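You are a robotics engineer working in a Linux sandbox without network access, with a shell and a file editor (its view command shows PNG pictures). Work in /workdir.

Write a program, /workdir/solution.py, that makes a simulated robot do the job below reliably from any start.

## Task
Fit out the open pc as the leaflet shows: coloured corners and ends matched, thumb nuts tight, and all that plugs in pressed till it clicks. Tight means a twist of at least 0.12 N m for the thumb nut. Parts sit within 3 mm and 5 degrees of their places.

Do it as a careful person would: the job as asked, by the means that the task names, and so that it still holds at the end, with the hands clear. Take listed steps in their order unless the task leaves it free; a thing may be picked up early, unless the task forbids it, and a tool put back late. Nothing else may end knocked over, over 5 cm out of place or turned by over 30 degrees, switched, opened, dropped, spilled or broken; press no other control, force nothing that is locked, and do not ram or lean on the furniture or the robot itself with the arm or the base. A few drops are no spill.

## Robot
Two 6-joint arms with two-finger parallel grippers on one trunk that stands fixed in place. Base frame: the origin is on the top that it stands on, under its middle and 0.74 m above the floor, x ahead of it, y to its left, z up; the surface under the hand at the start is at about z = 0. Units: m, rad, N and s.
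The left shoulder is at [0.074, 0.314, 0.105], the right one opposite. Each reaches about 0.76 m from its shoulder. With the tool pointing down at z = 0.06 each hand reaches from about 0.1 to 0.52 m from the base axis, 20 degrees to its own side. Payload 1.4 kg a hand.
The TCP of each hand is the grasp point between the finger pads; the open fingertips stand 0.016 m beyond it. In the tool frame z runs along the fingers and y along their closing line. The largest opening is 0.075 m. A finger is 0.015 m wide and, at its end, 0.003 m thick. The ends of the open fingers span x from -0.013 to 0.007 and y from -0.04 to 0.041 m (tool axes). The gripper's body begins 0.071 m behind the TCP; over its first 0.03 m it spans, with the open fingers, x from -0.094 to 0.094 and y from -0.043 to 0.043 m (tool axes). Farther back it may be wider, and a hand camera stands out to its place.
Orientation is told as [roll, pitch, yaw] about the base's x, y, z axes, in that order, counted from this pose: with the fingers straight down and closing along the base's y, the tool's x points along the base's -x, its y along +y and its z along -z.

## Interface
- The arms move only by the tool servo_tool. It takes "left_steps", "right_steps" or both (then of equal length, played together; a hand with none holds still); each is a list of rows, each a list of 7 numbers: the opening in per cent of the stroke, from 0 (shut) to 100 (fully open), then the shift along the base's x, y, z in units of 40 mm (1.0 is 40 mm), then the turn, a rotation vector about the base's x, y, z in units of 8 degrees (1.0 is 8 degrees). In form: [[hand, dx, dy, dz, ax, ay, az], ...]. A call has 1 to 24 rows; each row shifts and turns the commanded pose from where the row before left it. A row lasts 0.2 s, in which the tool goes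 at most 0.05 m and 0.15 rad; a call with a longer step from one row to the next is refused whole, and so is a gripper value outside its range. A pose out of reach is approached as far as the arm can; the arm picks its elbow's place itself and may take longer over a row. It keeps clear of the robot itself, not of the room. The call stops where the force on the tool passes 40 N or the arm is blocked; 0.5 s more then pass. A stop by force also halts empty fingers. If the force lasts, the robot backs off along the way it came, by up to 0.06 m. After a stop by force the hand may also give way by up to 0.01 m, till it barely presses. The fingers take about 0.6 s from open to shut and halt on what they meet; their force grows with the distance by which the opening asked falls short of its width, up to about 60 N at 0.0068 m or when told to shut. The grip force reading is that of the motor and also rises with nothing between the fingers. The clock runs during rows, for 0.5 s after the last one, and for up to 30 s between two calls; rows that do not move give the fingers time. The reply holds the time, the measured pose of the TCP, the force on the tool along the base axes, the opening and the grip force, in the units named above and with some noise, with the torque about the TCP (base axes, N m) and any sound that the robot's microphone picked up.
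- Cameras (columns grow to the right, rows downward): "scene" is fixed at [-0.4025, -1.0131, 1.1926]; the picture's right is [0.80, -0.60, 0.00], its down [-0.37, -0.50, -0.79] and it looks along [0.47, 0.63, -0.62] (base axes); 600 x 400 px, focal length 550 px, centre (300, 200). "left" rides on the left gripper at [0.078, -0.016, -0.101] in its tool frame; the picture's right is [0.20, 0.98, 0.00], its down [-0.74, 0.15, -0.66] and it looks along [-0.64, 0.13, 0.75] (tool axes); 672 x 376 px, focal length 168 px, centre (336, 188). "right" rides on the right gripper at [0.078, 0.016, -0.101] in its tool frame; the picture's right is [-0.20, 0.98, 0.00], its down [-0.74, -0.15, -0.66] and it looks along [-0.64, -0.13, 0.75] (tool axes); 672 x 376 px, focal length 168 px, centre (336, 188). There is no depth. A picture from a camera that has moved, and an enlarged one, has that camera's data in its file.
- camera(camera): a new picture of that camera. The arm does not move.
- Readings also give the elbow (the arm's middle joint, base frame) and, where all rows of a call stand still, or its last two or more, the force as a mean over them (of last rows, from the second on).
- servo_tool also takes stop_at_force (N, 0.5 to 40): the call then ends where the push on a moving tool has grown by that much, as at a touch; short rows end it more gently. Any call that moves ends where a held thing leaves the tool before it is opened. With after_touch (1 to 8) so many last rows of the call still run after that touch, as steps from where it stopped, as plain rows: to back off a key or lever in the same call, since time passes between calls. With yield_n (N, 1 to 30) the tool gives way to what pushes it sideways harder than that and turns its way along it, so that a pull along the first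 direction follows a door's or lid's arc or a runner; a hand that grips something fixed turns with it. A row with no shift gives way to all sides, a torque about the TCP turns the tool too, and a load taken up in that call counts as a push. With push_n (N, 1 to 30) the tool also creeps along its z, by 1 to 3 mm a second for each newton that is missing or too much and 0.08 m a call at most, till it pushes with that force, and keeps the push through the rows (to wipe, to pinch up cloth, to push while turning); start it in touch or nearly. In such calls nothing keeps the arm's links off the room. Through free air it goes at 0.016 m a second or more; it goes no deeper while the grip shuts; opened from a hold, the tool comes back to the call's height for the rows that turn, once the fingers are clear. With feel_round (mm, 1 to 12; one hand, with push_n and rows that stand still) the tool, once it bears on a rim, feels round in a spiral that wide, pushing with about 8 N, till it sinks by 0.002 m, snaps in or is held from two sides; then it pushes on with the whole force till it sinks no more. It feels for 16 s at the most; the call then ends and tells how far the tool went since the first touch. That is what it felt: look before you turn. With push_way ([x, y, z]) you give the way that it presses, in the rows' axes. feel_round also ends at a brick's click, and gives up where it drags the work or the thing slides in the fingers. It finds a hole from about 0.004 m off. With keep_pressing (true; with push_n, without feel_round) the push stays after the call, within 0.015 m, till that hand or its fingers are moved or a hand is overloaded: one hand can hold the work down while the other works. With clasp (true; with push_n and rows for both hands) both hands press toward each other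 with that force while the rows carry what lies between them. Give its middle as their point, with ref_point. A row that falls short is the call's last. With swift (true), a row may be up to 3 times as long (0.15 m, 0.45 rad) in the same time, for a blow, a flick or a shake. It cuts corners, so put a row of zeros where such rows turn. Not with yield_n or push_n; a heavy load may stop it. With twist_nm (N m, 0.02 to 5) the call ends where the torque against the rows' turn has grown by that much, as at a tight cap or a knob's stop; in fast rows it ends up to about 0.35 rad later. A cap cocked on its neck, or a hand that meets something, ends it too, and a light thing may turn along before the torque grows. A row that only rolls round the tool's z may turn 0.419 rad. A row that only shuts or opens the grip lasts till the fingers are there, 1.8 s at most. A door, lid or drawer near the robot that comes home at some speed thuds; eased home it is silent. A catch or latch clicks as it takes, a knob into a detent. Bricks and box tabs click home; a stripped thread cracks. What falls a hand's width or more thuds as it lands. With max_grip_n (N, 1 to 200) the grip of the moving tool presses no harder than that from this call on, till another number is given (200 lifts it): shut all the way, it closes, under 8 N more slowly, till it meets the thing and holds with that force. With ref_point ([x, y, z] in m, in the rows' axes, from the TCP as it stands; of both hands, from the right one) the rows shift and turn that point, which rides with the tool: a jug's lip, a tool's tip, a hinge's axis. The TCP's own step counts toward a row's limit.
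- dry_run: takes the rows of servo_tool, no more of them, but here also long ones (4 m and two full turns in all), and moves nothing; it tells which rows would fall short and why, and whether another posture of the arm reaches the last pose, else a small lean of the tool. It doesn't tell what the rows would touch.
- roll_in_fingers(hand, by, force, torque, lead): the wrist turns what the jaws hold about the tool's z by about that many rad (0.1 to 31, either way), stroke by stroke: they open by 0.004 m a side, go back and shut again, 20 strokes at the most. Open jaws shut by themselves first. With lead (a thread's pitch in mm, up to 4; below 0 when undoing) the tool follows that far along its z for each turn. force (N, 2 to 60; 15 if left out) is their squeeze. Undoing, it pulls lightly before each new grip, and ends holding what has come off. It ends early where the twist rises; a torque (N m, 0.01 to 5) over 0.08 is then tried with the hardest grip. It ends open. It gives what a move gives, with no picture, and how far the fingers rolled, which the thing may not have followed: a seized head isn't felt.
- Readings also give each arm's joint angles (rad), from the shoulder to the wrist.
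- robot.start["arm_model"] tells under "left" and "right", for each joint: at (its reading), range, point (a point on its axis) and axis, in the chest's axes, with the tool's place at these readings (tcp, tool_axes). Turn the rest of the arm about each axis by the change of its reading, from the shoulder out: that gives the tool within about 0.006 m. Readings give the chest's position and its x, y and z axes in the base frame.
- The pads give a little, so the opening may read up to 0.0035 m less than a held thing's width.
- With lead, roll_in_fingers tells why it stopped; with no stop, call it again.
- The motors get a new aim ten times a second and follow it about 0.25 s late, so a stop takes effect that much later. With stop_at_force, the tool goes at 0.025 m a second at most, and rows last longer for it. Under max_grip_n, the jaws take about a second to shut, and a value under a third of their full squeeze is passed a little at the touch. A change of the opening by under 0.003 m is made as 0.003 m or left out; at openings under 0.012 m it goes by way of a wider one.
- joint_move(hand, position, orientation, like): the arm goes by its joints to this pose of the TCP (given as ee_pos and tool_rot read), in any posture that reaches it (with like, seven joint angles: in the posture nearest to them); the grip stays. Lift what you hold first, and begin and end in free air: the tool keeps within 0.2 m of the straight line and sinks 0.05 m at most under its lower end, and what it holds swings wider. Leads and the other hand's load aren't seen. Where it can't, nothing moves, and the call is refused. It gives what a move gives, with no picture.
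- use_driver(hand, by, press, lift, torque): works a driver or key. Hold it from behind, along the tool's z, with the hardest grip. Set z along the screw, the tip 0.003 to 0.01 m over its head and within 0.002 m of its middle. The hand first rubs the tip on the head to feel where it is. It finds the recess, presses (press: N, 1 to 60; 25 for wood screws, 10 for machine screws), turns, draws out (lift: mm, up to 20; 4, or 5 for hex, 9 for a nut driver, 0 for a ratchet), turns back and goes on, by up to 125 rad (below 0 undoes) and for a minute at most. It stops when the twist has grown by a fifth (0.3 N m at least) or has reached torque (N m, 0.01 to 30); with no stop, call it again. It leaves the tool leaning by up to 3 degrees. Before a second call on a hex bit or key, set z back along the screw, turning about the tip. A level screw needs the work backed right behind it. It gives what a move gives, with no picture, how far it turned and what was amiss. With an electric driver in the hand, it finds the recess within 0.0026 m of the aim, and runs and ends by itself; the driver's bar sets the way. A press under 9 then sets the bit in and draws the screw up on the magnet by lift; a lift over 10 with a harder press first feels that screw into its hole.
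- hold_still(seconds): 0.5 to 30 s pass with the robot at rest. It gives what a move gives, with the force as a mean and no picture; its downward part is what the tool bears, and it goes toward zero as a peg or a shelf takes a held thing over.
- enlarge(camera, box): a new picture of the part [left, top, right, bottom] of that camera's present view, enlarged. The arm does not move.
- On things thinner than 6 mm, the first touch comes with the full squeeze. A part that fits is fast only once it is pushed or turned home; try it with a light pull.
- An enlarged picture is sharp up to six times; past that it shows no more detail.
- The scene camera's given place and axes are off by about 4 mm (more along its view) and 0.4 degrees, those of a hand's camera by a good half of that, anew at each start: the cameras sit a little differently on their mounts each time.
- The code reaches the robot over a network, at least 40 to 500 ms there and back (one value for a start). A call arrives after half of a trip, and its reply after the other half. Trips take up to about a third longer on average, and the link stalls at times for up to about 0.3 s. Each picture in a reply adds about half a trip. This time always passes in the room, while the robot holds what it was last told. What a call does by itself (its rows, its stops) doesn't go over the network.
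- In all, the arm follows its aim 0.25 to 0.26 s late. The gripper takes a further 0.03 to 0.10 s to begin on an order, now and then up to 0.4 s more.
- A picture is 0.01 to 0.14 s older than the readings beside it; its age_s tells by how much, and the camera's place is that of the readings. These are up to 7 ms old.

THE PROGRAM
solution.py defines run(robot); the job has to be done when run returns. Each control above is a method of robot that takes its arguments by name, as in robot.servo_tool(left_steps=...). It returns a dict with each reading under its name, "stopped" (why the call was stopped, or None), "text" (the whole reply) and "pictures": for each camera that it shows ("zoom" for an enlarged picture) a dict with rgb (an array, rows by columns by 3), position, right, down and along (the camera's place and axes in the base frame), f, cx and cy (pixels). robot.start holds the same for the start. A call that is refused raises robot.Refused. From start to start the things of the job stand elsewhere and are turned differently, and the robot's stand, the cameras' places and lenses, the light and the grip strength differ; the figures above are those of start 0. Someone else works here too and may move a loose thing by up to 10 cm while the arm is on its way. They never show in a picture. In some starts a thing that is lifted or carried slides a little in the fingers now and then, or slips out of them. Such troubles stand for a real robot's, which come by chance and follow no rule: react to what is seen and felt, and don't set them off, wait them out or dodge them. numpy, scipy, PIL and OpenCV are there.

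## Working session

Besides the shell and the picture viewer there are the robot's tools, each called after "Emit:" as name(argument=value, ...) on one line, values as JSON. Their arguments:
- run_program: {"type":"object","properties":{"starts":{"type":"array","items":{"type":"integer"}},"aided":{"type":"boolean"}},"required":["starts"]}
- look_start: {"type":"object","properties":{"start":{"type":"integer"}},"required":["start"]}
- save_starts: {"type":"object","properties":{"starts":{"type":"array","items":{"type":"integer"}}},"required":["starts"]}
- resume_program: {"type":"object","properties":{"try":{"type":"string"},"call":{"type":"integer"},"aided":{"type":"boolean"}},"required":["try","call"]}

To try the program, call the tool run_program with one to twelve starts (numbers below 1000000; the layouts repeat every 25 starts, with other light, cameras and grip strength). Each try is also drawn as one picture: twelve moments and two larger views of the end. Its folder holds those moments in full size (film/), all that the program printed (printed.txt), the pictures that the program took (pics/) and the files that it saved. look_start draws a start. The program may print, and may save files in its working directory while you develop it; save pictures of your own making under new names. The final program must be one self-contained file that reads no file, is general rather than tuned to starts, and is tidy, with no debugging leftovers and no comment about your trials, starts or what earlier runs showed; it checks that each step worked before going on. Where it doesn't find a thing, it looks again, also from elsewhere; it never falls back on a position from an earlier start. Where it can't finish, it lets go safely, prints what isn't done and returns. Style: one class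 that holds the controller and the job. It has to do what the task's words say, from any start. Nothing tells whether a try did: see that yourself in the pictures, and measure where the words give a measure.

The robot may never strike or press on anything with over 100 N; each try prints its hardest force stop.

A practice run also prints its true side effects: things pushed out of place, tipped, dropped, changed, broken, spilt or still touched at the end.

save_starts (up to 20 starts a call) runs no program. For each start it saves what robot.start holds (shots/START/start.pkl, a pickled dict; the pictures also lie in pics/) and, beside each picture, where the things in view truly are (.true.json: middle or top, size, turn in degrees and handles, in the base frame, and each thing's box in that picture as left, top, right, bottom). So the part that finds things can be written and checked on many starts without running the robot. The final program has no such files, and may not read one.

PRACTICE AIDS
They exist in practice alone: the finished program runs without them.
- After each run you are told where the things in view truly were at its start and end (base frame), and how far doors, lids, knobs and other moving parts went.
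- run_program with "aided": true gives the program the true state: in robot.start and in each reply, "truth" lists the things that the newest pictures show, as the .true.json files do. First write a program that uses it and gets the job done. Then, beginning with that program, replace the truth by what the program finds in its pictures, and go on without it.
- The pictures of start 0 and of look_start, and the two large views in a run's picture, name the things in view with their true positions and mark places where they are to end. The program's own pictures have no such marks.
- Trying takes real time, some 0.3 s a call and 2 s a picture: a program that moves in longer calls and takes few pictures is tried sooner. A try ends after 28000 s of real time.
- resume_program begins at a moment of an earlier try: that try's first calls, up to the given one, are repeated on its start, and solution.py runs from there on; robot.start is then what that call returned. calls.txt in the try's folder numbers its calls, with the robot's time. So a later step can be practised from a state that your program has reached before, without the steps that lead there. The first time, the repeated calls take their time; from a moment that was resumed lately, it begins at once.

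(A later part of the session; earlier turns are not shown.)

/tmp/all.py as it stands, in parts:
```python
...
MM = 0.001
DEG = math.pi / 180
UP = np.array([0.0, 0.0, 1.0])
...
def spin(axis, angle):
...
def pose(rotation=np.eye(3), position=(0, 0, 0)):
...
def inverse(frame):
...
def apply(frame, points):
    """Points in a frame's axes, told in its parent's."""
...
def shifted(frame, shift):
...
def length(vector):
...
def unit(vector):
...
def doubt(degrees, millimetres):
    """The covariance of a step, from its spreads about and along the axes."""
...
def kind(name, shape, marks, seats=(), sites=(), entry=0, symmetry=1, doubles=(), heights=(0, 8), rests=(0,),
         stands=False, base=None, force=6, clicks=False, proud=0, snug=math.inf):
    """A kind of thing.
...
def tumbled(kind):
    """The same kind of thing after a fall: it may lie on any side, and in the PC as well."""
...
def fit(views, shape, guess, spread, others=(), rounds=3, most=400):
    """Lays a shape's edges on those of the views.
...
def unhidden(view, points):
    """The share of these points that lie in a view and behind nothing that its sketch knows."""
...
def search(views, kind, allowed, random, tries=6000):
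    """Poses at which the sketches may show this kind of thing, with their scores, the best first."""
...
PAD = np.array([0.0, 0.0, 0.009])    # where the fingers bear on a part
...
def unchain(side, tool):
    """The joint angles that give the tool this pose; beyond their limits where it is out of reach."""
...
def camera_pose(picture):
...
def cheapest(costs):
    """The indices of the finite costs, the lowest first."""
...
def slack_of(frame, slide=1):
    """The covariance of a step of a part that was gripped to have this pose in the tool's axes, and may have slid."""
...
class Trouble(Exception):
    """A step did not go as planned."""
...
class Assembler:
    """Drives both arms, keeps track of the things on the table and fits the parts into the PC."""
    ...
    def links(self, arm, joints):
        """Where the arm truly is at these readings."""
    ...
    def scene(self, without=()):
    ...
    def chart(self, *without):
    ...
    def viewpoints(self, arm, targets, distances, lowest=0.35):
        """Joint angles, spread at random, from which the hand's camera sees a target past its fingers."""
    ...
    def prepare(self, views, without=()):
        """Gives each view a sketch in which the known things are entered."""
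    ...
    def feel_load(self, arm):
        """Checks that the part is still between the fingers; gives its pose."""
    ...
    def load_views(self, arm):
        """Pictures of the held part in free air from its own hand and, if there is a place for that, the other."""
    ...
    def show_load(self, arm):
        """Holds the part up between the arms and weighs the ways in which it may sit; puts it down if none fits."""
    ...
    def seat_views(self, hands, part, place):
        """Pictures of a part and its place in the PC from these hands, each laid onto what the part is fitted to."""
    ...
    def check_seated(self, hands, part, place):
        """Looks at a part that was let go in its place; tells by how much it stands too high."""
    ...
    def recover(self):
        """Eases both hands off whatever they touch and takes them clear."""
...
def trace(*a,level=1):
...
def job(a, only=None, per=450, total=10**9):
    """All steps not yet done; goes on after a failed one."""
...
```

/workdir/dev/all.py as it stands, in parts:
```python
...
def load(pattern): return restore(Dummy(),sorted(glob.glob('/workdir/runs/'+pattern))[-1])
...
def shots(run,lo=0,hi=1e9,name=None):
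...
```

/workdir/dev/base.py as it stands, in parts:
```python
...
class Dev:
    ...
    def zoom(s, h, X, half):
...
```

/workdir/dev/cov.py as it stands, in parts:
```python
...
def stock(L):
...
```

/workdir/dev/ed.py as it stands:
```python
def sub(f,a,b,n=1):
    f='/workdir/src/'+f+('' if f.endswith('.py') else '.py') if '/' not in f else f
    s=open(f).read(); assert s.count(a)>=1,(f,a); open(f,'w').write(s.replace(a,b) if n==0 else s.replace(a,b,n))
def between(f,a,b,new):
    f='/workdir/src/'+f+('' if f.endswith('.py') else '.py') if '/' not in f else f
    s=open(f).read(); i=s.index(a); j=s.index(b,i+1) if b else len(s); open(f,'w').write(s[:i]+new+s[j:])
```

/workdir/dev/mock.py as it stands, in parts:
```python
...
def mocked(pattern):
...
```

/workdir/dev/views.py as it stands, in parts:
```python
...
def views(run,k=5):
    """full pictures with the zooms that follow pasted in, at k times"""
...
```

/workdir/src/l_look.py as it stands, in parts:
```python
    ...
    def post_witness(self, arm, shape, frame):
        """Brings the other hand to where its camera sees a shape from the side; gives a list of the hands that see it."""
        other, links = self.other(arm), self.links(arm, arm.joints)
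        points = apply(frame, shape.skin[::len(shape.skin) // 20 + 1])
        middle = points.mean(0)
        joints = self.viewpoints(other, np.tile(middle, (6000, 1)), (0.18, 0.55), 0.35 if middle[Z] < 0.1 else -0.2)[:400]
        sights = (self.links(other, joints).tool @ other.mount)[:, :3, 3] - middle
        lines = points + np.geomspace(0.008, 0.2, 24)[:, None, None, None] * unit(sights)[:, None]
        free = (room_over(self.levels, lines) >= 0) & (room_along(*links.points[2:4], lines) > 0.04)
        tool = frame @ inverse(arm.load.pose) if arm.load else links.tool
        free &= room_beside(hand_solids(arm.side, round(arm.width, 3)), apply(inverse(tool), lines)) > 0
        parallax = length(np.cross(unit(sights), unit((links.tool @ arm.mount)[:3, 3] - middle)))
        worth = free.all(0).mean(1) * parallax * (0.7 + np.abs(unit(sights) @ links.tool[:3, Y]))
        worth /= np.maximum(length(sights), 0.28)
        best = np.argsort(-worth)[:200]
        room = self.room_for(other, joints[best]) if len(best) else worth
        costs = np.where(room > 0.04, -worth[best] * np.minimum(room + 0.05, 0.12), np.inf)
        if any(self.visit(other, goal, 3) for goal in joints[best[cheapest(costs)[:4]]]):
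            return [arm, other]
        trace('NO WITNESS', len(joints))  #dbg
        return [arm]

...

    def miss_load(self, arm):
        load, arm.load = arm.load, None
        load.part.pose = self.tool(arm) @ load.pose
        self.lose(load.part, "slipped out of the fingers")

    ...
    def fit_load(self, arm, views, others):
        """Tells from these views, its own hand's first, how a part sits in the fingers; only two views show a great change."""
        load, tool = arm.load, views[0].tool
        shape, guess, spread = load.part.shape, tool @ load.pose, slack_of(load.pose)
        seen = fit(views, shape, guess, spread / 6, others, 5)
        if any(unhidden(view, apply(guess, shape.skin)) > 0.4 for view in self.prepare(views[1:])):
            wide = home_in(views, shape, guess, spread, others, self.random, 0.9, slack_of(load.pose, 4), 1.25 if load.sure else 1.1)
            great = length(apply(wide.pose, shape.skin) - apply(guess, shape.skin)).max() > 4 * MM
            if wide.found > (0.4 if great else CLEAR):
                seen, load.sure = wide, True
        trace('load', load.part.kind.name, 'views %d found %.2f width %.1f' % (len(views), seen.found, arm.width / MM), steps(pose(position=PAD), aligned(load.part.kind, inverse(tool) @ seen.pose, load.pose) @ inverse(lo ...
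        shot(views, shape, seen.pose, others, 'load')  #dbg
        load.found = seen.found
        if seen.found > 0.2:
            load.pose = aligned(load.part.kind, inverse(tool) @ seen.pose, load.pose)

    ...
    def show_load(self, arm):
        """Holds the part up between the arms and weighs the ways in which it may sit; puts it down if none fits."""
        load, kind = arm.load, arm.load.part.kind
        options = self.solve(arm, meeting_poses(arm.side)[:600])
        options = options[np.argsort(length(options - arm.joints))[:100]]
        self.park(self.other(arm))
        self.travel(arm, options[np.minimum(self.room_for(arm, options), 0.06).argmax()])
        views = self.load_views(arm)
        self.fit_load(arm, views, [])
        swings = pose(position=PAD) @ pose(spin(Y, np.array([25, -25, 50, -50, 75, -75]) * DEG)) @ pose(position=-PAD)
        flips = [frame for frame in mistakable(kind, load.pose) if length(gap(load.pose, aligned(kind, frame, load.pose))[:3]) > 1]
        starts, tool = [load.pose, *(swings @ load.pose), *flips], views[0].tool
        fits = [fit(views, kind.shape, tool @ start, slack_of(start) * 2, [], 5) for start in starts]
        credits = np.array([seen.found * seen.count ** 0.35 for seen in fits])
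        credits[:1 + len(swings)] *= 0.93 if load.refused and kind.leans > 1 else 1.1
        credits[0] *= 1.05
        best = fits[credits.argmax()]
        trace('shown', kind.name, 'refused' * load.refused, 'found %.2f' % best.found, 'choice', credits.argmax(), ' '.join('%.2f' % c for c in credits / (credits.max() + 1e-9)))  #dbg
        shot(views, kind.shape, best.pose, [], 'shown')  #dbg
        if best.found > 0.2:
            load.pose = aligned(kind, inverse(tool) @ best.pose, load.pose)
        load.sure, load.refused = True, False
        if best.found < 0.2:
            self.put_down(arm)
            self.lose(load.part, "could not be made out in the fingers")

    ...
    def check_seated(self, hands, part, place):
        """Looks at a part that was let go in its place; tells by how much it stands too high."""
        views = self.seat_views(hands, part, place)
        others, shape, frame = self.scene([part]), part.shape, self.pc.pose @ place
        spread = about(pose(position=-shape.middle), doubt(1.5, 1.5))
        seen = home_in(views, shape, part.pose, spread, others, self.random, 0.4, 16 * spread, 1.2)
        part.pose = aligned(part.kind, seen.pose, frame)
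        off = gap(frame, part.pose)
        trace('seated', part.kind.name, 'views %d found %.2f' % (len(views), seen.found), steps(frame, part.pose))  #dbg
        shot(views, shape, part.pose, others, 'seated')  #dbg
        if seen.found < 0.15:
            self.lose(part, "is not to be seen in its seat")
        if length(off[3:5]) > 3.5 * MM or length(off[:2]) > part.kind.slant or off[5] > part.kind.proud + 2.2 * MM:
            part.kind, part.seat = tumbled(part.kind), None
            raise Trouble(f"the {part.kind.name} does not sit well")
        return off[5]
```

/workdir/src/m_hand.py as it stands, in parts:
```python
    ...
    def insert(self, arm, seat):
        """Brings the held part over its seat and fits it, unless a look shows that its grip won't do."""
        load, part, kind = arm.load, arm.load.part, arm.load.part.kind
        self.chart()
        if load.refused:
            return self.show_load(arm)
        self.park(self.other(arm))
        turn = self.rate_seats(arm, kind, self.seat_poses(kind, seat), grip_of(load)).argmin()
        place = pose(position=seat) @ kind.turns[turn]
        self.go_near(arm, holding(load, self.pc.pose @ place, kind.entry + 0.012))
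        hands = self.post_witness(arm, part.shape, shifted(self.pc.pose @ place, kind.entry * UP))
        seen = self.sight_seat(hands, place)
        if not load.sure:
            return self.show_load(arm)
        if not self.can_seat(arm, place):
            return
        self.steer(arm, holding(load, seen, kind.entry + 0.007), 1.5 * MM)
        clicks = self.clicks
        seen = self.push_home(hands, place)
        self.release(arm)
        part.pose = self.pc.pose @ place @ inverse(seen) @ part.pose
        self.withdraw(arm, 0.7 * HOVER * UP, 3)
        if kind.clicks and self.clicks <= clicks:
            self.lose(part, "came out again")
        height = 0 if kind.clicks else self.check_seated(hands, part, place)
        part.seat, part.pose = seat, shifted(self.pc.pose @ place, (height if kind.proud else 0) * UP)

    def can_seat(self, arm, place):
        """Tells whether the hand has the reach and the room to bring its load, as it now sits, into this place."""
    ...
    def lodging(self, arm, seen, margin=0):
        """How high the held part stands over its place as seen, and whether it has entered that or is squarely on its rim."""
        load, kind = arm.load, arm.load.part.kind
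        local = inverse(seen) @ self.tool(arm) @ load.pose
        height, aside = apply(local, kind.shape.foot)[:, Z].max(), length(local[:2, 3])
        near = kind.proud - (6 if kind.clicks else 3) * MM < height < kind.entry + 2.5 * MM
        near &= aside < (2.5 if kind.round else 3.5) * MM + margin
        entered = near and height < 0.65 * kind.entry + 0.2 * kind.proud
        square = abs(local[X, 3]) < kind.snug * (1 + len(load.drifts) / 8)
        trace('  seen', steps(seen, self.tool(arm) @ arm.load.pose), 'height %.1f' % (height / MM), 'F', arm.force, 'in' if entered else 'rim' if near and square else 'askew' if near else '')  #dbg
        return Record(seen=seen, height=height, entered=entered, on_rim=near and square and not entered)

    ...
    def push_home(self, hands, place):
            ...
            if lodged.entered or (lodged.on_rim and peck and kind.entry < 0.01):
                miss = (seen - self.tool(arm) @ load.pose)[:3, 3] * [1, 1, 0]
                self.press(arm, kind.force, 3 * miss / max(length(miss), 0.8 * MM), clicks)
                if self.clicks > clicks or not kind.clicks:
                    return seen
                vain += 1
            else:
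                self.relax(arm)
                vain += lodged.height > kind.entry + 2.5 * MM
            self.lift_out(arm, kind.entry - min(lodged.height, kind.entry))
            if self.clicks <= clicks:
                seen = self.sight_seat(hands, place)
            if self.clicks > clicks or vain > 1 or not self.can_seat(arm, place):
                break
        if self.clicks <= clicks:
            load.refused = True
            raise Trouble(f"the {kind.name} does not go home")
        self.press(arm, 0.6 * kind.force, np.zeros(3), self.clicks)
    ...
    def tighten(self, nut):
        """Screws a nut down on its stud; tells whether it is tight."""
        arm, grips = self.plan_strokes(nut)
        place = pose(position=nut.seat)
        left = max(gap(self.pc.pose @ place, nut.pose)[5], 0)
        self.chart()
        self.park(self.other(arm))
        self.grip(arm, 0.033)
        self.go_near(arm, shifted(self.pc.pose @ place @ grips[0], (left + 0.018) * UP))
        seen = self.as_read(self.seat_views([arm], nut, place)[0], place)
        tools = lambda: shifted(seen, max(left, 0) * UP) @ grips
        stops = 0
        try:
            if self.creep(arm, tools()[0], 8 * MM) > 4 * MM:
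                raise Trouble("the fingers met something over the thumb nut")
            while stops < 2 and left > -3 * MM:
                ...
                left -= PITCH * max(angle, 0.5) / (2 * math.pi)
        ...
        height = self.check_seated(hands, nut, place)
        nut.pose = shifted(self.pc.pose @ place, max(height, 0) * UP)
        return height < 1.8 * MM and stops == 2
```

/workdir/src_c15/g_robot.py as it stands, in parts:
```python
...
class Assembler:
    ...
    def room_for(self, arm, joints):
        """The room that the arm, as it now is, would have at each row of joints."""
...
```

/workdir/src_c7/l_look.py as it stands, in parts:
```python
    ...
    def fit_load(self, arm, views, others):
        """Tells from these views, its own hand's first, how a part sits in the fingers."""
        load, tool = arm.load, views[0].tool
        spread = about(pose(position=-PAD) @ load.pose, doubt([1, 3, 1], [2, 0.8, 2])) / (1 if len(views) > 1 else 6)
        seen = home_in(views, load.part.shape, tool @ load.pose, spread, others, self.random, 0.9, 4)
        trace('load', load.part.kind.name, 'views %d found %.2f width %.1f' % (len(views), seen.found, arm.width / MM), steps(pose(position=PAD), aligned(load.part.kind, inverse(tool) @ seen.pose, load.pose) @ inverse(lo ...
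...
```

```bash
cd /workdir && grep -n -A26 "def look_at" src/g_robot.py | cut -d- -f2- | cut -c1-170; grep -n -A16 "def view_of\|def as_view\|def picture" src/g_robot.py | cut -d- -f2- | cut -c1-170; cat dev/all.py | cut -c1-200; python3 - <<'E'
import glob,re
for run in ('056_start81','056_start77'):
    calls=[int(l.split()[0]) for l in open(f'runs/{run}/calls.txt') if 'enlarge' in l]
    pics=sorted(int(re.search(r'(\d+)_zoom',f)[1]) for f in glob.glob(f'runs/{run}/pics/*zoom.json'))
    print(len(calls),len(pics),calls[-5:],pics[-5:])
E
```

```text
306:    def look_at(self, arm, points, spare=0.0):
        """A picture from this hand that holds these points, with some m to spare around them."""
        lens = arm.lens
        local = apply(inverse(self.tool(arm) @ arm.mount), points)
        pixels = np.clip(project(lens, local), 0, lens.size)
        extent = np.ptp(pixels, axis=0) + 2 * spare * lens.f / np.median(local[:, Z])
        return self.picture(arm, (pixels.min(0) + pixels.max(0)) / 2, (lens.size / np.maximum(extent, 1)).min())

    def viewpoints(self, arm, targets, distances, lowest=0.35):
        """Joint angles, spread at random, from which the hand's camera sees a target past its fingers."""
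        count = len(targets)
        draw = lambda low, high: self.random.uniform(low, high, count)
        heading, rise = draw(-math.pi, math.pi), np.arcsin(draw(lowest, 1))
        ray = -np.stack([np.cos(rise) * np.cos(heading), np.cos(rise) * np.sin(heading), np.sin(rise)], -1)
        in_camera = axes_from([0, -0.55, 1], [0, 1, 0])
        turn = axes_from(ray, self.random.normal(size=(count, 3))) @ in_camera.T
        joints = self.solve(arm, pose(turn, targets - ray * draw(*distances)[:, None]) @ inverse(arm.mount))
        return joints[(self.reach(arm, joints) > 0.08) & (np.abs(joints[:, 4] - math.pi / 2) < 0.8)]
287:    def picture(self, arm, middle, zoom):
        """An enlarged picture from this hand, around a pixel of its whole view."""
        size = arm.lens.size
        half = size / 2 / np.clip(zoom, 1.01, 6)
        middle = np.clip(middle, half + 0.01, size - half - 0.01)
        shot = self.robot.enlarge(camera=arm.name, box=[*(middle - half), *(middle + half)])["pictures"]["zoom"]
        joints = unchain(arm.side, camera_pose(shot) @ inverse(arm.given_mount)) + arm.play
        tool = self.links(arm, joints).tool
        return Record(arm=arm, joints=joints, tool=tool, pose=tool @ arm.mount, own=self.robot_scene(arm, tool),
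                      rgb=cv2.GaussianBlur(np.asarray(shot["rgb"], np.uint8), (0, 0), 0.7), white=arm.white,
                      f=shot["f"], centre=np.array([shot["cx"], shot["cy"]]), size=size)

    def robot_scene(self, arm, tool):
        """What a hand's camera may see of the robot: its own fingers and upper arm, and the other arm."""
        other = self.other(arm)
        theirs = self.links(other, other.joints + other.play)
        return ([(fingers_shape(round(arm.width, 4)), tool), (hand_shape(other.side, round(other.width, 4)), theirs.tool)]
import glob,sys,pickle,json,os,time
exec(compile(''.join(open(f).read() for f in sorted(glob.glob(os.environ.get('SRC','/workdir/src')+'/*.py')))+open('/workdir/exp/dev.py').read(),'/tmp/all.py','exec'))
open('/tmp/all.py','w').write(''.join(open(f).read() for f in sorted(glob.glob(os.environ.get('SRC','/workdir/src')+'/*.py')))+open('/workdir/exp/dev.py').read())
class Dummy: start=None; Refused=Exception
def load(pattern): return restore(Dummy(),sorted(glob.glob('/workdir/runs/'+pattern))[-1])
def draw(view,scene,most=3000,im=None,gamma=0.7,spacing=3,col=(255,0,255)):
    im=(255*(view.rgb/255.)**gamma).astype(np.uint8) if im is None else im
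    for p in outline(view,[(s,inverse(view.pose)@f) for s,f in scene],most,spacing).pixels: im[int(p[1]),int(p[0])]=col
    return im
def grid(ims,cols=3,name='/tmp/b.png',sc=1):
    ims=list(ims)
    while len(ims)%cols: ims.append(0*ims[0])
    im=np.vstack([np.hstack(ims[i:i+cols]) for i in range(0,len(ims),cols)])
    cv2.imwrite(name,(im if sc==1 else cv2.resize(im,None,fx=sc,fy=sc,interpolation=cv2.INTER_AREA))[...,::-1])
def truth(start):
    T=[]
    for f in glob.glob(f'/workdir/shots/{start%25}/pics/*.true.json'):
        T+=[t for t in json.load(open(f))['things'] if not any(u['name']==t['name'] and u['centre']==t['centre'] for u in T)]
    return T
def check(a,start):
    T=truth(start); out=[]; P=[t for t in a.things if t.kind and t.pose is not None]
    A=[];B=[]
    for t in P:
        c=[u['centre'] for u in T if u['name'].endswith(t.kind.name)]; m=apply(t.pose,t.shape.middle)
        if c and length(np.array(c)-m).min()<.05: A.append(m); B.append(c[length(np.array(c)-m).argmin()])
    A=np.array(A);B=np.array(B); s=least_squares(lambda x:(apply(pose(spin(Z,x[0]),[x[1],x[2],0]),A)-B).ravel(),[0,0,0],loss='soft_l1',f_scale=.003).x; W=pose(spin(Z,s[0]),[s[1],s[2],0])
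    for t in a.things:
        if not t.kind: out.append('leaf%s'%np.round((inverse(a.pc.pose)@t.pose)[:2,3]*1e3)); continue
        if t.pose is None: out.append(t.kind.name[:4]+' NONE'); continue
        c=[u['centre'] for u in T if u['name'].endswith(t.kind.name)]; m=apply(W@t.pose,t.shape.middle); e=length(np.array(c)-m).min()*1e3 if c else 999
        if 'holder' in t.kind.name: out.append('%s %d'%(t.kind.name[:4],math.atan2(t.pose[1,0],t.pose[0,0])/DEG)); continue
        if e>7 or t.seen.merit<.15: out.append('%s %.2f %s'%(t.kind.name[:4],t.seen.merit,'%.0f'%e if e<30 else np.round(m*1e3)))
    print(start,' | '.join(out))
def shots(run,lo=0,hi=1e9,name=None):
    f=open(sorted(glob.glob('/workdir/runs/'+run))[-1]+'/views.pk','rb')
    while True:
        try: d=pickle.load(f)
        except EOFError: return
        if d['n']>hi: return
        if d['n']>=lo and (name is None or d['name']==name): yield d
_ST={}
def unshot(run,d):
    """views, shape name, frame and others of a kept shot"""
    if run not in _ST: _ST[run]=load(run+'/state_*stock.pkl')
    a=CUR[0]=_ST[run]
    for arm,s in zip(a.arms,d['arms']): arm.__dict__.update(s)
    S={'pc':a.pc.shape,'leaflet':leaflet_shape(),**{k.name:k.shape for k in a.kinds+_HK}}
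    V=[]
    for v in d['views']:
        v=Record(**v); v.arm=a.arms[v.arm=='right']; v.rgb=cv2.imdecode(v.rgb,1); v.own=a.robot_scene(v.arm,v.tool); V.append(v)
    if len(V)>1: V[1].own[1]=(V[1].own[1][0],V[0].tool)
    return V,[(S[n],f) for n,f in d['others'] if n in S]
_HK=holder_kinds()
111 111 [496, 497, 507, 508, 512] [551, 552, 562, 563, 567]
84 84 [400, 417, 418, 423, 424] [453, 471, 472, 477, 478]
```

```bash
cd /workdir && cat > dev/rp.py <<'E'
# replays the pictures of a run
exec(open('/workdir/dev/all.py').read())
import re
def pics_of(run):
    calls=[int(l.split()[0]) for l in open(f'/workdir/runs/{run}/calls.txt') if 'enlarge' in l]
    return dict(zip(calls,sorted(glob.glob(f'/workdir/runs/{run}/pics/*zoom.json'),key=lambda f:int(re.search(r'(\d+)_zoom',f)[1]))))
def shot_of(f):
    d=json.load(open(f)); d['rgb']=cv2.imread(f[:-4]+'png')[...,::-1].copy(); return d
class Replay:
    Refused=Exception
    def __init__(s,shots): s.shots=shots; s.n=0
    def enlarge(s,camera,box): return dict(pictures=dict(zoom=s.shots[camera]))
def stage(a,P,n,holder,width):
    """sets the arms as they stood for the pair of pictures that ends with call n"""
    arm=a.arms[holder=='right']; other=a.other(arm); S={arm.name:shot_of(P[n-1]),other.name:shot_of(P[n])}
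    for x in a.arms: x.joints=unchain(x.side,camera_pose(S[x.name])@inverse(x.given_mount))
    arm.width=width; a.robot=Replay(S); return arm,other
E
cat > /tmp/r1.py <<'E'
exec(open('/workdir/dev/rp.py').read())
import io,contextlib
os.makedirs('/tmp/mock',exist_ok=True); os.chdir('/tmp/mock')
def scan(run,state,ns,free=()):
    P=pics_of(run); ims=[]
    for n in ns:
        a=load(run+'/'+state); arm=next(x for x in a.arms if x.load); L=arm.load
        arm,other=stage(a,P,n,arm.name,.0153); a.chart(); shape=L.part.shape; a.feel_load(arm)
        with contextlib.redirect_stdout(io.StringIO()):
            if n in free: a.post_witness=lambda *k:[arm,other]; views=a.load_views(arm); others=[]
            else:
                seat=min(L.part.kind.seats,key=lambda s:length(apply(a.pc.pose,s)[:2]-L.part.pose[:2,3])); views=a.seat_views([arm,other],L.part,pose(position=seat)); others=a.scene()
        tool=views[0].tool; d=inverse(tool)[:3,:3]@unit(views[-1].pose[:3,3]-apply(tool,PAD))
        print(run,n,'views',len(views),'sight',d.round(2)); head=apply(L.pose,[0,0,.033]); best=None
        for t in (-20,-14,-8,0,8,14,20):
            st=pose(position=head)@pose(spin(Y,t*DEG))@pose(position=-head)@L.pose
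            s=fit(views,shape,tool@st,slack_of(st),others,5); p=inverse(tool)@s.pose
            per=[fit([v],shape,s.pose,doubt(.01,.01),others,1) for v in views]
            print('  %3d found %.2f count %4d credit %.2f'%(t,s.found,s.count,s.found*s.count**.35),'foot',((p-L.pose)[:3,3]*1e3).round(1),'head',((apply(p,[0,0,.033])-head)*1e3).round(1),[(round(q.found,2),int(q.count)) for q in per])
scan('056_start81','state_0497*',[398,425,508],[398,508])
E
python3 /tmp/r1.py 2>&1 | cut -c1-170
```

```text
056_start81 398 views 2 sight [-0.8  0.2 -0.6]
  -20 found 0.41 count  110 credit 2.10 foot [-5.5  1.3 -5.6] head [-0.9  0.3 -0.1] [(0.42, 58), (0.38, 53)]
  -14 found 0.44 count  109 credit 2.25 foot [-4.2  0.8 -4.3] head [-0.6  0.2 -0.2] [(0.47, 56), (0.39, 52)]
   -8 found 0.43 count  109 credit 2.20 foot [-4.1  0.9 -4.3] head [-0.6  0.2 -0.3] [(0.47, 56), (0.38, 53)]
    0 found 0.47 count   88 credit 2.23 foot [ 0.  -0.5 -0. ] head [-0.2 -0.1 -0.2] [(0.43, 45), (0.49, 42)]
    8 found 0.50 count   81 credit 2.35 foot [ 2.1 -1.1  1.6] head [ 0.1 -0.2 -0.1] [(0.46, 43), (0.56, 36)]
   14 found 0.53 count   79 credit 2.45 foot [ 2.4 -1.1  1.5] head [ 0.3 -0.2 -0.4] [(0.44, 47), (0.57, 35)]
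   20 found 0.31 count   78 credit 1.43 foot [ 6.7 -2.3  6.3] head [-0.5 -1.1  1. ] [(0.2, 45), (0.46, 34)]
056_start81 425 views 2 sight [-0.1 -0.4 -0.9]
  -20 found 0.44 count   31 credit 1.46 foot [-5.1 -0.3 -7.1] head [-0.2  0.2 -1. ] [(0.48, 24), (0.0, 0)]
  -14 found 0.42 count   31 credit 1.39 foot [-5.  -0.  -6.3] head [-0.4  0.3 -0.6] [(0.48, 24), (0.0, 0)]
   -8 found 0.39 count   28 credit 1.26 foot [-2.8  0.2 -5.8] head [ 0.6 -0.  -2. ] [(0.4, 27), (0.19, 6)]
    0 found 0.38 count   29 credit 1.23 foot [0.9 0.1 0.4] head [ 0.3  0.1 -0.2] [(0.48, 23), (0.03, 6)]
    8 found 0.42 count   18 credit 1.15 foot [2.7 0.2 3.7] head [-0.3  0.3  1.2] [(0.45, 17), (0.0, 0)]
   14 found 0.28 count   28 credit 0.88 foot [4.2 0.3 4.1] head [0.1 0.1 0.7] [(0.4, 18), (0.0, 6)]
   20 found 0.17 count   27 credit 0.54 foot [10.8 -0.2  6.6] head [ 1.5 -0.2  0.3] [(0.2, 27), (0.0, 0)]
056_start81 508 views 2 sight [-0.9  0.1 -0.4]
  -20 found 0.45 count  120 credit 2.39 foot [-4.6  1.3 -7.5] head [ 0.2 -0.  -1.6] [(0.4, 61), (0.5, 59)]
  -14 found 0.46 count  118 credit 2.44 foot [-3.4  1.1 -6.7] head [ 0.6  0.2 -2.1] [(0.39, 61), (0.52, 57)]
   -8 found 0.46 count  114 credit 2.41 foot [-2.7  1.1 -6.1] head [ 0.8  0.1 -2.2] [(0.4, 60), (0.53, 54)]
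    0 found 0.42 count  105 credit 2.16 foot [ 1.4  0.3 -0.3] head [ 0.6 -0.1 -1.1] [(0.43, 47), (0.43, 57)]
    8 found 0.44 count  103 credit 2.24 foot [3.1 0.1 1. ] head [ 0.8 -0.2 -1. ] [(0.44, 46), (0.45, 57)]
   14 found 0.43 count   91 credit 2.07 foot [ 5.1 -0.6  4.7] head [0.1 0.1 0.8] [(0.45, 45), (0.46, 48)]
   20 found 0.42 count   90 credit 2.01 foot [10.3 -1.   6.2] head [ 1.3 -0.1  0.1] [(0.3, 58), (0.55, 38)]
```

```bash
cd /workdir && grep -n -A16 "^def meeting_poses" src/*.py | cut -d- -f3- | cut -c1-170; sed -n '1,26p' src/f_plan.py | cut -c1-170; grep -n "CLEAR" src/*.py | cut -c1-140
```

```text
src/f_plan.py:50:def meeting_poses(side):
    """Tool poses, spread at random, that an arm reaches with ease in the air between the two arms."""
    random = np.random.default_rng(1)
    tools = pose(Rotation.from_quat(random.normal(size=(40000, 4))).as_matrix(),
                 random.uniform([0.17, -0.12, 0.1], [0.42, 0.12, 0.32], (40000, 3)))
    return tools[leeway(unchain(side, tools)) > 0.15][:4000]

# ---------------------------------------------------------------- planning

HOVER = 0.04
BACK = pose(position=[0, 0, -HOVER])
PECKS = np.array([0, 0, 0, 1.2, 1.5]) * MM    # how far beside its seat a part is aimed, touch after touch
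FEEL = 8    # N, with which a part is felt into its seat
HOLD = 23    # N, with which the PC is held down against a pull
PITCH = 0.8 * MM
TIGHT = 0.17    # N m
CLEAR = 0.27    # the share of its edges that are found where a thing shows clearly
THIN = 2.5 * MM    # a grip up to this width can't be told from an empty one by the opening
REGRIP = 4    # what a change of grip costs a plan
SETBACKS = 12    # borne in one step before it is given up
PATIENCE = 7200    # s, after which the job is given up


def cheapest(costs):
    """The indices of the finite costs, the lowest first."""
    return np.argsort(costs)[:np.isfinite(costs).sum()]


def grip_of(load):
    return as_grips([(inverse(load.pose), load.width, 0)])


src/f_plan.py:11:CLEAR = 0.27    # the share of its edges that are found where a thing shows clearly
src/l_look.py:81:            if wide.found > (0.4 if great else CLEAR):
src/l_look.py:174:            if laid.found < CLEAR or (rival.merit > laid.merit and length(rival.offset - laid.offset) > 3 * MM):
```

```bash
cd /workdir && cat > /tmp/w3.py <<'E'
exec(open('/workdir/dev/mock.py').read())
import sys,time,io,contextlib
real=Assembler.fit_load
def one(pat,seed):
    a,m=mocked(pat); a.random=np.random.default_rng(seed); arm=next((x for x in a.arms if x.load),None); out=[]
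    if not arm: return
    t=min(m.world[1:],key=lambda w:length(w.pose[:3,3]-arm.load.part.pose[:3,3])); m.held[arm.name]=(t,arm.load.pose)
    def fl(s,arm,views,others):
        p=arm.load.part; pts=apply(p.pose,p.shape.skin)
        if len(views)>1: d=views[1].pose[:3,3]-pts.mean(0); out.append('y%.2f v%.2f d%.2f'%(abs(unit(d)@views[0].tool[:3,Y]),unhidden(s.prepare(views[1:])[0],pts),length(d)))
        else: out.append('none')
    Assembler.fit_load=fl
    with contextlib.redirect_stdout(io.StringIO()):
        a.recover(); n=a.robot.n; a.show_load(arm)
    return out[0]+' c%d'%(a.robot.n-n)+' '+arm.load.part.kind.name[:4] if arm.load else out[0]
import glob
for f in sorted(glob.glob('/workdir/runs/056*/state_*trouble.pkl'))[:12]:
    pat=f.split('runs/')[1]; print(pat[4:24],[one(pat,s) for s in range(3)])
E
echo before; python3 /tmp/w3.py 2>&1 | tail -12 | cut -c1-160
python3 - <<'E'
exec(open('dev/ed.py').read())
sub('l_look','''        joints = self.viewpoints(other, np.tile(middle, (6000, 1)), (0.18, 0.55), 0.35 if middle[Z] < 0.1 else -0.2)[:400]
''','''        aloft = middle[Z] >= 0.1
        joints = self.viewpoints(other, np.tile(middle, (9000, 1)), (0.18, 0.55), -0.2 if aloft else 0.3)[:600]
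''')
sub('l_look','''        worth = free.all(0).mean(1) * parallax * (0.7 + np.abs(unit(sights) @ links.tool[:3, Y]))
''','''        worth = free.all(0).mean(1) * parallax * (np.abs(unit(sights) @ links.tool[:3, Y]) + (0.2 if aloft else 0.7))
''')
sub('l_look','''        options = options[np.argsort(length(options - arm.joints))[:100]]
''','''        facing = np.abs(self.links(arm, options).tool[:, :3, Y] @ unit(np.array([-0.2, -arm.side, 0.6])))
        options = options[np.argsort(length(options - arm.joints) - 4 * facing)[:100]]
''')
E
echo after; python3 /tmp/w3.py 2>&1 | tail -12 | cut -c1-160; grep -n "side" src/e_arm.py | head -5 | cut -c1-140
```

```text
before
start67/state_0211_t ['y0.67 v0.66 d0.18 c4 thum', 'none c2 thum', 'none c2 thum']
start72/state_0060_t ['y1.00 v1.00 d0.23 c5 memo', 'y0.99 v1.00 d0.25 c5 memo', 'y1.00 v1.00 d0.28 c4 memo']
start72/state_0128_t ['y1.00 v1.00 d0.23 c5 memo', 'y0.99 v1.00 d0.25 c5 memo', 'y1.00 v1.00 d0.28 c4 memo']
start73/state_0069_t ['y0.93 v1.00 d0.27 c5 memo', 'y0.90 v1.00 d0.28 c4 memo', 'y0.98 v1.00 d0.26 c4 memo']
start73/state_0123_t [None, None, None]
start73/state_0148_t [None, None, None]
start73/state_0333_t ['y0.96 v0.93 d0.24 c4 netw', 'y0.99 v0.89 d0.25 c4 netw', 'y0.87 v0.97 d0.28 c4 netw']
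start79/state_0291_t ['y1.00 v0.91 d0.24 c4 thum', 'y0.97 v0.95 d0.28 c4 thum', 'y0.99 v0.95 d0.21 c4 thum']
start81/state_0264_t ['y0.83 v0.76 d0.29 c5 thum', 'y0.74 v0.76 d0.33 c5 thum', 'y0.61 v0.66 d0.29 c4 thum']
start81/state_0301_t ['y0.61 v0.91 d0.20 c4 thum', 'y0.75 v0.90 d0.21 c4 thum', 'y0.51 v0.97 d0.26 c4 thum']
start81/state_0497_t ['y0.03 v1.00 d0.33 c4 thum', 'y0.11 v0.97 d0.37 c4 thum', 'y0.07 v0.00 d0.34 c4 thum']
start83/state_0141_t [None, None, None]
after
start67/state_0211_t ['none c2 thum', 'none c4 thum', 'y0.78 v0.86 d0.29 c4 thum']
start72/state_0060_t ['y1.00 v1.00 d0.28 c4 memo', 'y0.99 v1.00 d0.27 c5 memo', 'y1.00 v1.00 d0.26 c5 memo']
start72/state_0128_t ['y1.00 v1.00 d0.28 c4 memo', 'y0.99 v1.00 d0.27 c5 memo', 'y0.99 v1.00 d0.26 c5 memo']
start73/state_0069_t ['y1.00 v1.00 d0.28 c5 memo', 'y0.99 v1.00 d0.27 c5 memo', 'y1.00 v1.00 d0.27 c5 memo']
start73/state_0123_t [None, None, None]
start73/state_0148_t [None, None, None]
start73/state_0333_t ['y0.99 v0.91 d0.25 c4 netw', 'y0.91 v0.96 d0.28 c4 netw', 'y0.93 v0.96 d0.27 c5 netw']
start79/state_0291_t ['y0.98 v0.95 d0.28 c5 thum', 'y0.98 v0.95 d0.26 c5 thum', 'y0.98 v0.95 d0.27 c5 thum']
start81/state_0264_t ['none c2 thum', 'none c2 thum', 'none c2 thum']
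start81/state_0301_t ['y0.88 v0.78 d0.24 c4 thum', 'y0.92 v0.78 d0.28 c4 thum', 'y0.98 v0.79 d0.28 c4 thum']
start81/state_0497_t ['y0.93 v0.81 d0.28 c5 thum', 'y0.79 v0.86 d0.28 c4 thum', 'y0.95 v0.81 d0.27 c5 thum']
start83/state_0141_t [None, None, None]
19:def shoulder(side):
20:    return np.array([0.06, 0.3 * side, 0.105])
23:def chain(side, joints):
26:    turn = spin(Z, -side * q[0])
27:    points = [shoulder(side) + 0 * turn[..., X], shoulder(side) + 0.02 * turn[..., X]]
```

```bash
cd /workdir && cat > /tmp/w4.py <<'E'
exec(open('/workdir/dev/mock.py').read())
import sys,time,io,contextlib
rv=Assembler.visit
def visit(s,arm,goal,rest):
    r=rv(s,arm,goal,rest); sys.stderr.write('  visit %s goal %s room %.3f here %.3f %s\n'%(r,goal.round(2),s.room_for(arm,goal[None])[0],s.room_for(arm,arm.joints[None])[0],arm.joints.round(2))); return r
def one(pat,seed):
    a,m=mocked(pat); a.random=np.random.default_rng(seed); arm=next((x for x in a.arms if x.load),None)
    t=min(m.world[1:],key=lambda w:length(w.pose[:3,3]-arm.load.part.pose[:3,3])); m.held[arm.name]=(t,arm.load.pose)
    Assembler.fit_load=lambda *k:None
    with contextlib.redirect_stdout(io.StringIO()):
        a.recover(); Assembler.visit=visit; a.show_load(arm); Assembler.visit=rv
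    T=a.tool(arm); print(arm.name,T[:3].round(2).tolist(),arm.joints.round(2))
one('056_start81/state_0264*',0); one('056_start67/state_0211*',0)
E
python3 /tmp/w4.py 2>&1 | cut -c1-200; grep -n -A34 "def route" src/g_robot.py | cut -d- -f2- | cut -c1-170
```

```text
left [[0.99, -0.09, 0.06, 0.18], [-0.03, -0.77, -0.64, -0.09], [0.1, 0.64, -0.76, 0.31]] [ 1.4  0.   1.3  1.1  1.4 -1.9]
right [[0.64, -0.24, 0.73, 0.34], [-0.4, -0.92, 0.04, 0.08], [0.66, -0.32, -0.68, 0.25]] [ 1.3  0.5  1.1  1.2  2.3 -1.7]
216:    def route(self, arm, goal):
        """Waypoints from here to these joint angles that keep the arm clear, or None; ways are grown from both ends."""
        start = arm.joints
        ends = self.room_for(arm, np.array([start, goal]))
        tips = chain(arm.side, np.array([start, goal])).tool[:, :3, 3]

        def clear(a, b):
            joints = np.linspace(a, b, int(np.abs((b - a) * [2, 2, 2, 1.5, 1, 0.6]).max() / 0.07) + 3)
            away = length(chain(arm.side, joints).tool[:, None, :3, 3] - tips)
            needed = np.minimum(0.022, (ends - 2 * MM + 0.2 * away).min(1))
            if leeway(joints).min() < min(leeway(np.array([a, b])).min(), 0.05) - 0.01:
                return False
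            return all((self.room_for(arm, joints[k::3]) >= needed[k::3]).all() for k in range(3))

        if self.reach(arm, goal) < -0.01 or ends[1] < -3 * MM:
            return None
        if clear(start, goal):
            return [goal]
        leaving, arriving = [[start]], [[goal]]
        for k in range(160):
            own, others = (leaving, arriving) if k % 2 else (arriving, leaving)
            way = own[self.random.integers(len(own)) * (k > 12)]
            lifts = self.random.normal([0, -0.25, 0.1, -0.2, 0, 0], [0.25, 0.2, 0.3, 0.25, 0.25, 0.2], (6, 6))
            vias = way[-1] + lifts * self.random.uniform(0.3, 1.2)
            vias = vias[self.reach(arm, vias) > 0.01]
            via = vias[np.minimum(self.room_for(arm, vias), 0.06).argmax()] if len(vias) else way[-1]
            if len(vias) and clear(way[-1], via):
                own.append(way + [via])
                for rest in [others[0]] + sorted(others[1:], key=lambda rest: length(rest[-1] - via))[:3]:
                    if clear(via, rest[-1]):
                        return (own[-1] + rest[::-1])[::1 if k % 2 else -1][1:]
        return None

    def travel(self, arm, goal, rest=0):
        self.withdraw(arm, self.headroom(arm, self.tool(arm)))
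```

```bash
cd /workdir && python3 - <<'E'
exec(open('dev/ed.py').read())
between('l_look','''        best = np.argsort(-worth)[:200]
''','''        trace('NO WITNESS''','''        room = self.room_for(other, joints) if len(joints) else worth
        costs = np.where((room > 0.04) & (worth > 0), -worth * np.minimum(room + 0.05, 0.12), np.inf)
        if any(self.visit(other, goal, 3) for goal in joints[cheapest(costs)[:4]]):
            return [arm, other]
''')
sub('l_look','''        facing = np.abs(self.links(arm, options).tool[:, :3, Y] @ unit(np.array([-0.2, -arm.side, 0.6])))
        options = options[np.argsort(length(options - arm.joints) - 4 * facing)[:100]]
''','''        tools = self.links(arm, options).tool
        shown_well = 4 * np.abs(tools[:, :3, Y] @ unit(np.array([-0.2, -arm.side, 0.6]))) + 10 * arm.side * tools[:, Y, 3]
        options = options[np.argsort(length(options - arm.joints) - shown_well)[:100]]
''')
E
time python3 /tmp/w3.py 2>&1 | tail -12 | grep -v None | cut -c1-160;  python3 /tmp/w1.py 2>&1 | tail -8 | cut -c1-200
```

```text
start67/state_0211_t ['y0.71 v0.86 d0.36 c4 thum', 'y0.79 v0.83 d0.32 c5 thum', 'y0.82 v0.90 d0.29 c4 thum']
start72/state_0060_t ['y1.00 v1.00 d0.24 c5 memo', 'y0.99 v1.00 d0.27 c5 memo', 'y0.99 v1.00 d0.25 c5 memo']
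start72/state_0128_t ['y1.00 v1.00 d0.24 c5 memo', 'y0.99 v1.00 d0.27 c5 memo', 'y0.99 v1.00 d0.25 c5 memo']
start73/state_0069_t ['y0.98 v1.00 d0.26 c5 memo', 'y0.99 v1.00 d0.25 c5 memo', 'y0.98 v1.00 d0.28 c5 memo']
start73/state_0333_t ['y0.99 v0.91 d0.25 c4 netw', 'y0.91 v0.96 d0.28 c4 netw', 'y0.93 v0.96 d0.27 c5 netw']
start79/state_0291_t ['y1.00 v0.93 d0.27 c4 thum', 'y1.00 v0.91 d0.25 c4 thum', 'y1.00 v0.93 d0.25 c5 thum']
start81/state_0264_t ['y0.93 v0.79 d0.26 c5 thum', 'y0.86 v0.86 d0.27 c5 thum', 'y0.82 v0.81 d0.27 c4 thum']
start81/state_0301_t ['y0.83 v0.88 d0.26 c5 thum', 'y0.84 v0.91 d0.25 c4 thum', 'y0.93 v0.84 d0.27 c4 thum']
start81/state_0497_t ['y0.93 v0.88 d0.26 c5 thum', 'y0.87 v0.86 d0.30 c4 thum', 'y0.95 v0.86 d0.25 c5 thum']
056_start77/state_0342* [[0.74, 0.63, 0.36], [0.79, 0.7, 0.31], [0.76, 0.63, 0.35]] 36
056_start81/state_*after_2_0* [[0.14, 0.75, 0.46], [0.24, 0.81, 0.48], [0.43, 0.84, 0.4]] 19
056_start81/state_*after_1_0* [[0.67, 1.0, 0.39], [0.66, 0.98, 0.36], [0.67, 0.99, 0.37]] 35
056_start67/state_*after_1_0* [[0.4, 0.84, 0.44], [0.45, 0.88, 0.44], [0.38, 0.82, 0.47]] 32
real	1m42.926s
user	2m12.446s
sys	0m4.016s
```

```bash
cd /workdir && python3 - <<'E'
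exec(open('dev/ed.py').read())
sub('l_look','''        """Tells from these views, its own hand's first, how a part sits in the fingers; only two views show a great change."""
''','''        """Tells from these views, its own hand's first, how a part sits in the fingers.

        Only a second view shows a great change, and of a round part only one from across the fingers."""
''')
sub('l_look','''        if any(unhidden(view, apply(guess, shape.skin)) > 0.4 for view in self.prepare(views[1:])):
''','''        across = lambda view: abs(unit(view.pose[:3, 3] - guess[:3, 3]) @ tool[:3, Y]) > 0.35 * load.part.kind.round
        if any(across(view) and unhidden(view, apply(guess, shape.skin)) > 0.4 for view in self.prepare(views[1:])):
''')
sub('l_look','''            part.kind, part.seat = tumbled(part.kind), None
            raise Trouble(f"the {part.kind.name} does not sit well")
''','''            self.unseat(part, "does not sit well")
''')
sub('l_look','''    def miss_load(self, arm):''','''    def unseat(self, part, why):
        """Enters that a part is not in its seat after all, so that it will be taken up again."""
        part.kind, part.seat = tumbled(part.kind), None
        raise Trouble(f"the {part.kind.name} {why}")

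    def miss_load(self, arm):''')
sub('m_hand','''        height = 0 if kind.clicks else self.check_seated(hands, part, place)
''','''        height = 0 if kind.clicks else self.check_seated(hands, part, place)
        if kind.proud and height < 0.5 * kind.proud:
            self.unseat(part, "stands beside its stud")
''')
sub('m_hand','''        near = kind.proud - (6 if kind.clicks else 3) * MM < height''','''        near = (0.6 * kind.proud or -(6 if kind.clicks else 3) * MM) < height''')
sub('m_hand','''                vain += lodged.height > kind.entry + 2.5 * MM
''','''                vain += not kind.proud - 2 * MM < lodged.height < kind.entry + 2.5 * MM
''')
sub('m_hand','''        nut.pose = shifted(self.pc.pose @ place, max(height, 0) * UP)
        return height < 1.8 * MM and stops == 2''','''        nut.pose = shifted(self.pc.pose @ place, max(height, 0) * UP)
        nut.misses += stops < 2
        if nut.misses > 1 and height < 1.8 * MM and stops < 2:
            self.unseat(nut, "turns without getting tight")
        return height < 1.8 * MM and stops == 2''')
E
for s in 72 73 83; do echo "=== $s"; grep -E "^==|Trying|touch aimed|pull|holding|not held|pressed|feel|RESULT|anchored|seen" runs/056_start$s/log.txt | grep -v anchored | awk 'NR<=60' | cut -c1-130 ; done | awk '/seen/{if(p){next};p=1;print;next}{p=0;print}' | head -120
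```

```text
=== 72
== 6.0 memory module
[36] touch aimed [0. 0.] 
[36]   seen [-0.2 -0.2  0.1  0.2 -0.3  6.1] height 6.4 F [ 2.1 -0.8  3.8] rim
[45]    pull 12 moved [-0.8 -0.1  1.4] F [  1.8  -0.9 -11.2] 
[56] holding down [ -2.9  -3.5 -21.9] F [-0.4 -1.1 21.2] at [ 22.7 -83.   24. ] tilt 42
[57]    pull 17 moved [-17.5   4.9  41.6] F [-1.9  0.6 -0.3] gave
Trying again: the memory module jammed and was drawn out again.
[88] touch aimed [0. 0.] 
[88]   seen [-0.1 -0.4 -0.   0.8 -0.3  5.6] height 6.1 F [2.3 0.2 4.5] askew
[108] touch aimed [-0.4 -0. ] 
[108]   seen [-0.  -0.3 -0.2  0.1  0.3  3.1] height 3.5 F [ 1.3 -0.8  5.5] in
[112]    pull 12 moved [-0.6  0.1  2.1] F [ -0.5   0.6 -10.5] 
[124] holding down [  2.9   5.5 -12.8] F [ 4.6  3.2 -0.5] at [ 43.8 -97.8  24. ] tilt 33
[125]    pull 17 moved [-19.4   5.   38.1] F [-1.4  0.2 -0.9] gave
Trying again: the memory module jammed and was drawn out again.
[155] touch aimed [-0.2 -0.2] 
[155]   seen [ 0.1 -0.1  0.1 -0.5  0.4  6.3] height 6.4 F [1.2 0.5 4.1] rim
[169] touch aimed [-0.  -0.3] 
[169]   seen [ 0.1 -0.2 -0.  -0.  -0.1  5.6] height 5.9 F [1.4 0.  4. ] rim
[181] touch aimed [ 0.1 -0.3] 
[181]   seen [ 0.1 -0.3 -0.   0.   0.1  6.5] height 6.9 F [ 0.9 -0.3  3.4] rim
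[191] pressed 22 F [-0.1  1.2 21.6] click
== 6.1 memory module
[233] touch aimed [0. 0.] 
[233]   seen [-0.1 -0.3 -0.  -0.  -0.4  5.8] height 6.2 F [1.6 0.1 4.1] rim
[248] touch aimed [0.2 0. ] 
[248]   seen [-0.4 -0.3  0.   0.4  0.1  5.8] height 6.2 F [-1.5  1.8  4. ] rim
[257] pressed 27 F [ 0.  -0.8 25.5] silent
== 7.0 network card
[358] touch aimed [0. 0.] 
[358]   seen [-0.2 -0.3  0.1 -1.4 -0.4  0.7] height 0.8 F [-0.5  0.8  5. ] in
[365] pressed 31 F [-2.2  0.1 25.8] click
== 9.0 disk drive
[410] touch aimed [0. 0.] 
[410]   seen [-0.1 -0.1 -0.1 -0.7 -0.2  1.1] height 1.1 F [ 0.6 -1.   7.1] in
[414] pressed 16 F [-3.3  2.1 14.8] click
RESULT 6.0:187/2 6.1:66 7.0:108 9.0:49 calls 425 time 836 cpu 35
=== 73
== 6.0 memory module
[45] touch aimed [0. 0.] 
[45]   seen [-0.3 -0.2  0.1 -0.3 -0.8  4.4] height 4.7 F [ 2.8 -1.9  5.3] rim
[54]    pull 12 moved [ 0.  -0.3  1.6] F [  1.7  -1.2 -10.4] 
[65] holding down [ -3.9  -1.5 -18.1] F [ 0.5  0.5 22. ] at [  33.2 -101.9   24. ] tilt 43
[66]    pull 17 moved [ 6.1 -7.7 44.3] F [-0.9  0.6 -1.1] gave
Trying again: the memory module jammed and was drawn out again.
[91] touch aimed [0. 0.] 
[91]   seen [-0.1 -0.   0.2 -0.3 -0.4  6.6] height 6.7 F [ 2.5 -2.7  3.1] rim
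[101] pressed 22 F [-0.9 -0.3 20.8] click
== 6.1 memory module
Trying again: the memory module slipped out of the fingers.
Trying again: the memory module is not where it was.
[217] touch aimed [0. 0.] 
[217]   seen [-0.3 -0.5  0.1  0.7 -0.5  5.8] height 6.5 F [ 0.5 -0.7  4.5] askew
[229] pressed 31 F [ 0.7 -1.9 26.1] click
== 7.0 network card
Trying again: the network card was missed by the fingers.
[387] touch aimed [0. 0.] 
[387]   seen [-0.2  0.   0.  -1.1 -0.3  1.3] height 1.4 F [-1.5  0.4  4.9] in
[394] pressed 31 F [-3.6 -3.4 27.3] click
== 9.0 disk drive
[442] touch aimed [0. 0.] 
[442]   seen [-0.1 -0.4 -0.   0.4 -0.2 15.5] height 15.9 F [-0.3  0.   4.1] rim
[451]    pull 12 moved [-4.6 -1.7 23.4] F [ 0.5  0.4 -2.2] gave
RESULT 6.0:97/1 6.1:128/2 7.0:165/1 9.0:CAP calls 492 time 968 cpu 46
=== 83
== 6.0 memory module
[119] touch aimed [0. 0.] 
[119]   seen [ 0.2  0.2 -0.  -0.2 -0.1  5.6] height 5.9 F [-2.6 -1.8  3.4] rim
[131] pressed 31 F [-1.7 -2.3 27. ] click
== 6.1 memory module
Trying again: the right arm is at the end of its reach.
[233] touch aimed [0. 0.] 
[233]   seen [-0.  -0.2 -0.1  0.1  0.4  5.3] height 5.5 F [-0.3  0.3  4.6] rim
[245] pressed 31 F [-1.2 -1.3 26.5] click
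== 7.0 network card
[318] touch aimed [0. 0.] 
[318]   seen [ 0.4 -0.1  0.1  1.1  2.7 13.4] height 13.7 F [-2.8 -2.9  7.3] 
[333] touch aimed [-0.7 -1.3] 
[333]   seen [ 0.4 -0.1  0.1  0.7  1.8 13.8] height 14.1 F [-0.3 -2.   5.8] 
Trying again: the network card does not go home.
[371] touch aimed [-1.  -1.7] 
[371]   seen [ 0.5 -0.2  0.1 -0.3 -0.1  0.7] height 1.1 F [ 0.  -1.   3.3] in
[378] pressed 31 F [ 0.9 -0.6 26.9] click
== 9.0 disk drive
[436] touch aimed [0. 0.] 
[436]   seen [ 0.  -0.3  0.2  0.9  0.9  0.8] height 1.1 F [-0.5 -1.3  5.1] in
[440] pressed 16 F [ 0.5  0.3 15.2] click
RESULT 6.0:127 6.1:114/1 7.0:133/1 9.0:62 calls 450 time 852 cpu 46
```

```bash
cd /workdir && cat > /tmp/m2.py <<'E'
exec(open('/workdir/dev/mock.py').read())
import io,contextlib
for pat,steps_ in (('056_start81/state_*after_2_0*',[(2,1),(2,2)]),('056_start77/state_0342*',[(2,3)]),('043_start26/state_*stock.pkl',[(6,0),(8,0),(10,0)])):
    a,m=mocked(pat); b=io.StringIO()
    with contextlib.redirect_stdout(b): r=job(a,steps_,400,900)
    print(pat,[l[:150] for l in b.getvalue().split('\n') if l.startswith(('Try','CRASH','FAIL','RESULT'))])
E
python3 /tmp/m2.py 2>&1 | tail; cat final.sh; ./final.sh /tmp/final.py; python3 -m pyflakes /tmp/final.py 2>&1 | head; grep -n -i -E "trace|shot\(|dbg|_tb|save\(|pickle|open\(" /tmp/final.py | cut -c1-140; awk 'length>120' /tmp/final.py | wc -l; wc -l /tmp/final.py
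```

```text
056_start81/state_*after_2_0* ['Trying again: the thumb nut does not go home.', 'Trying again: the thumb nut does not go home.', 'Trying again: the thumb nut is not to be seen in its seat.', "FAILED thumb nut Budget('calls')", "FAILED thumb nut Budget('calls')"]
056_start77/state_0342* ['Trying again: the thumb nut does not sit well.', 'Trying again: the thumb nut does not sit well.', 'Trying again: the thumb nut does not sit well.', 'Trying again: the thumb nut does not sit well.', 'Trying again: the thumb nut does not sit well.', 'Trying again: the thumb nut does not sit well.', 'Trying again: the thumb nut does not sit well.', 'Trying again: the thumb nut does not sit well.', "FAILED thumb nut Budget('calls')"]
043_start26/state_*stock.pkl ['Trying again: the power supply does not sit well.']
#!/bin/sh
cd /workdir; cat src/*.py | grep -v '#dbg$' > ${1:-solution.py}; python3 -m py_compile ${1:-solution.py}
python3.13: No module named pyflakes
71
3035 /tmp/final.py
```

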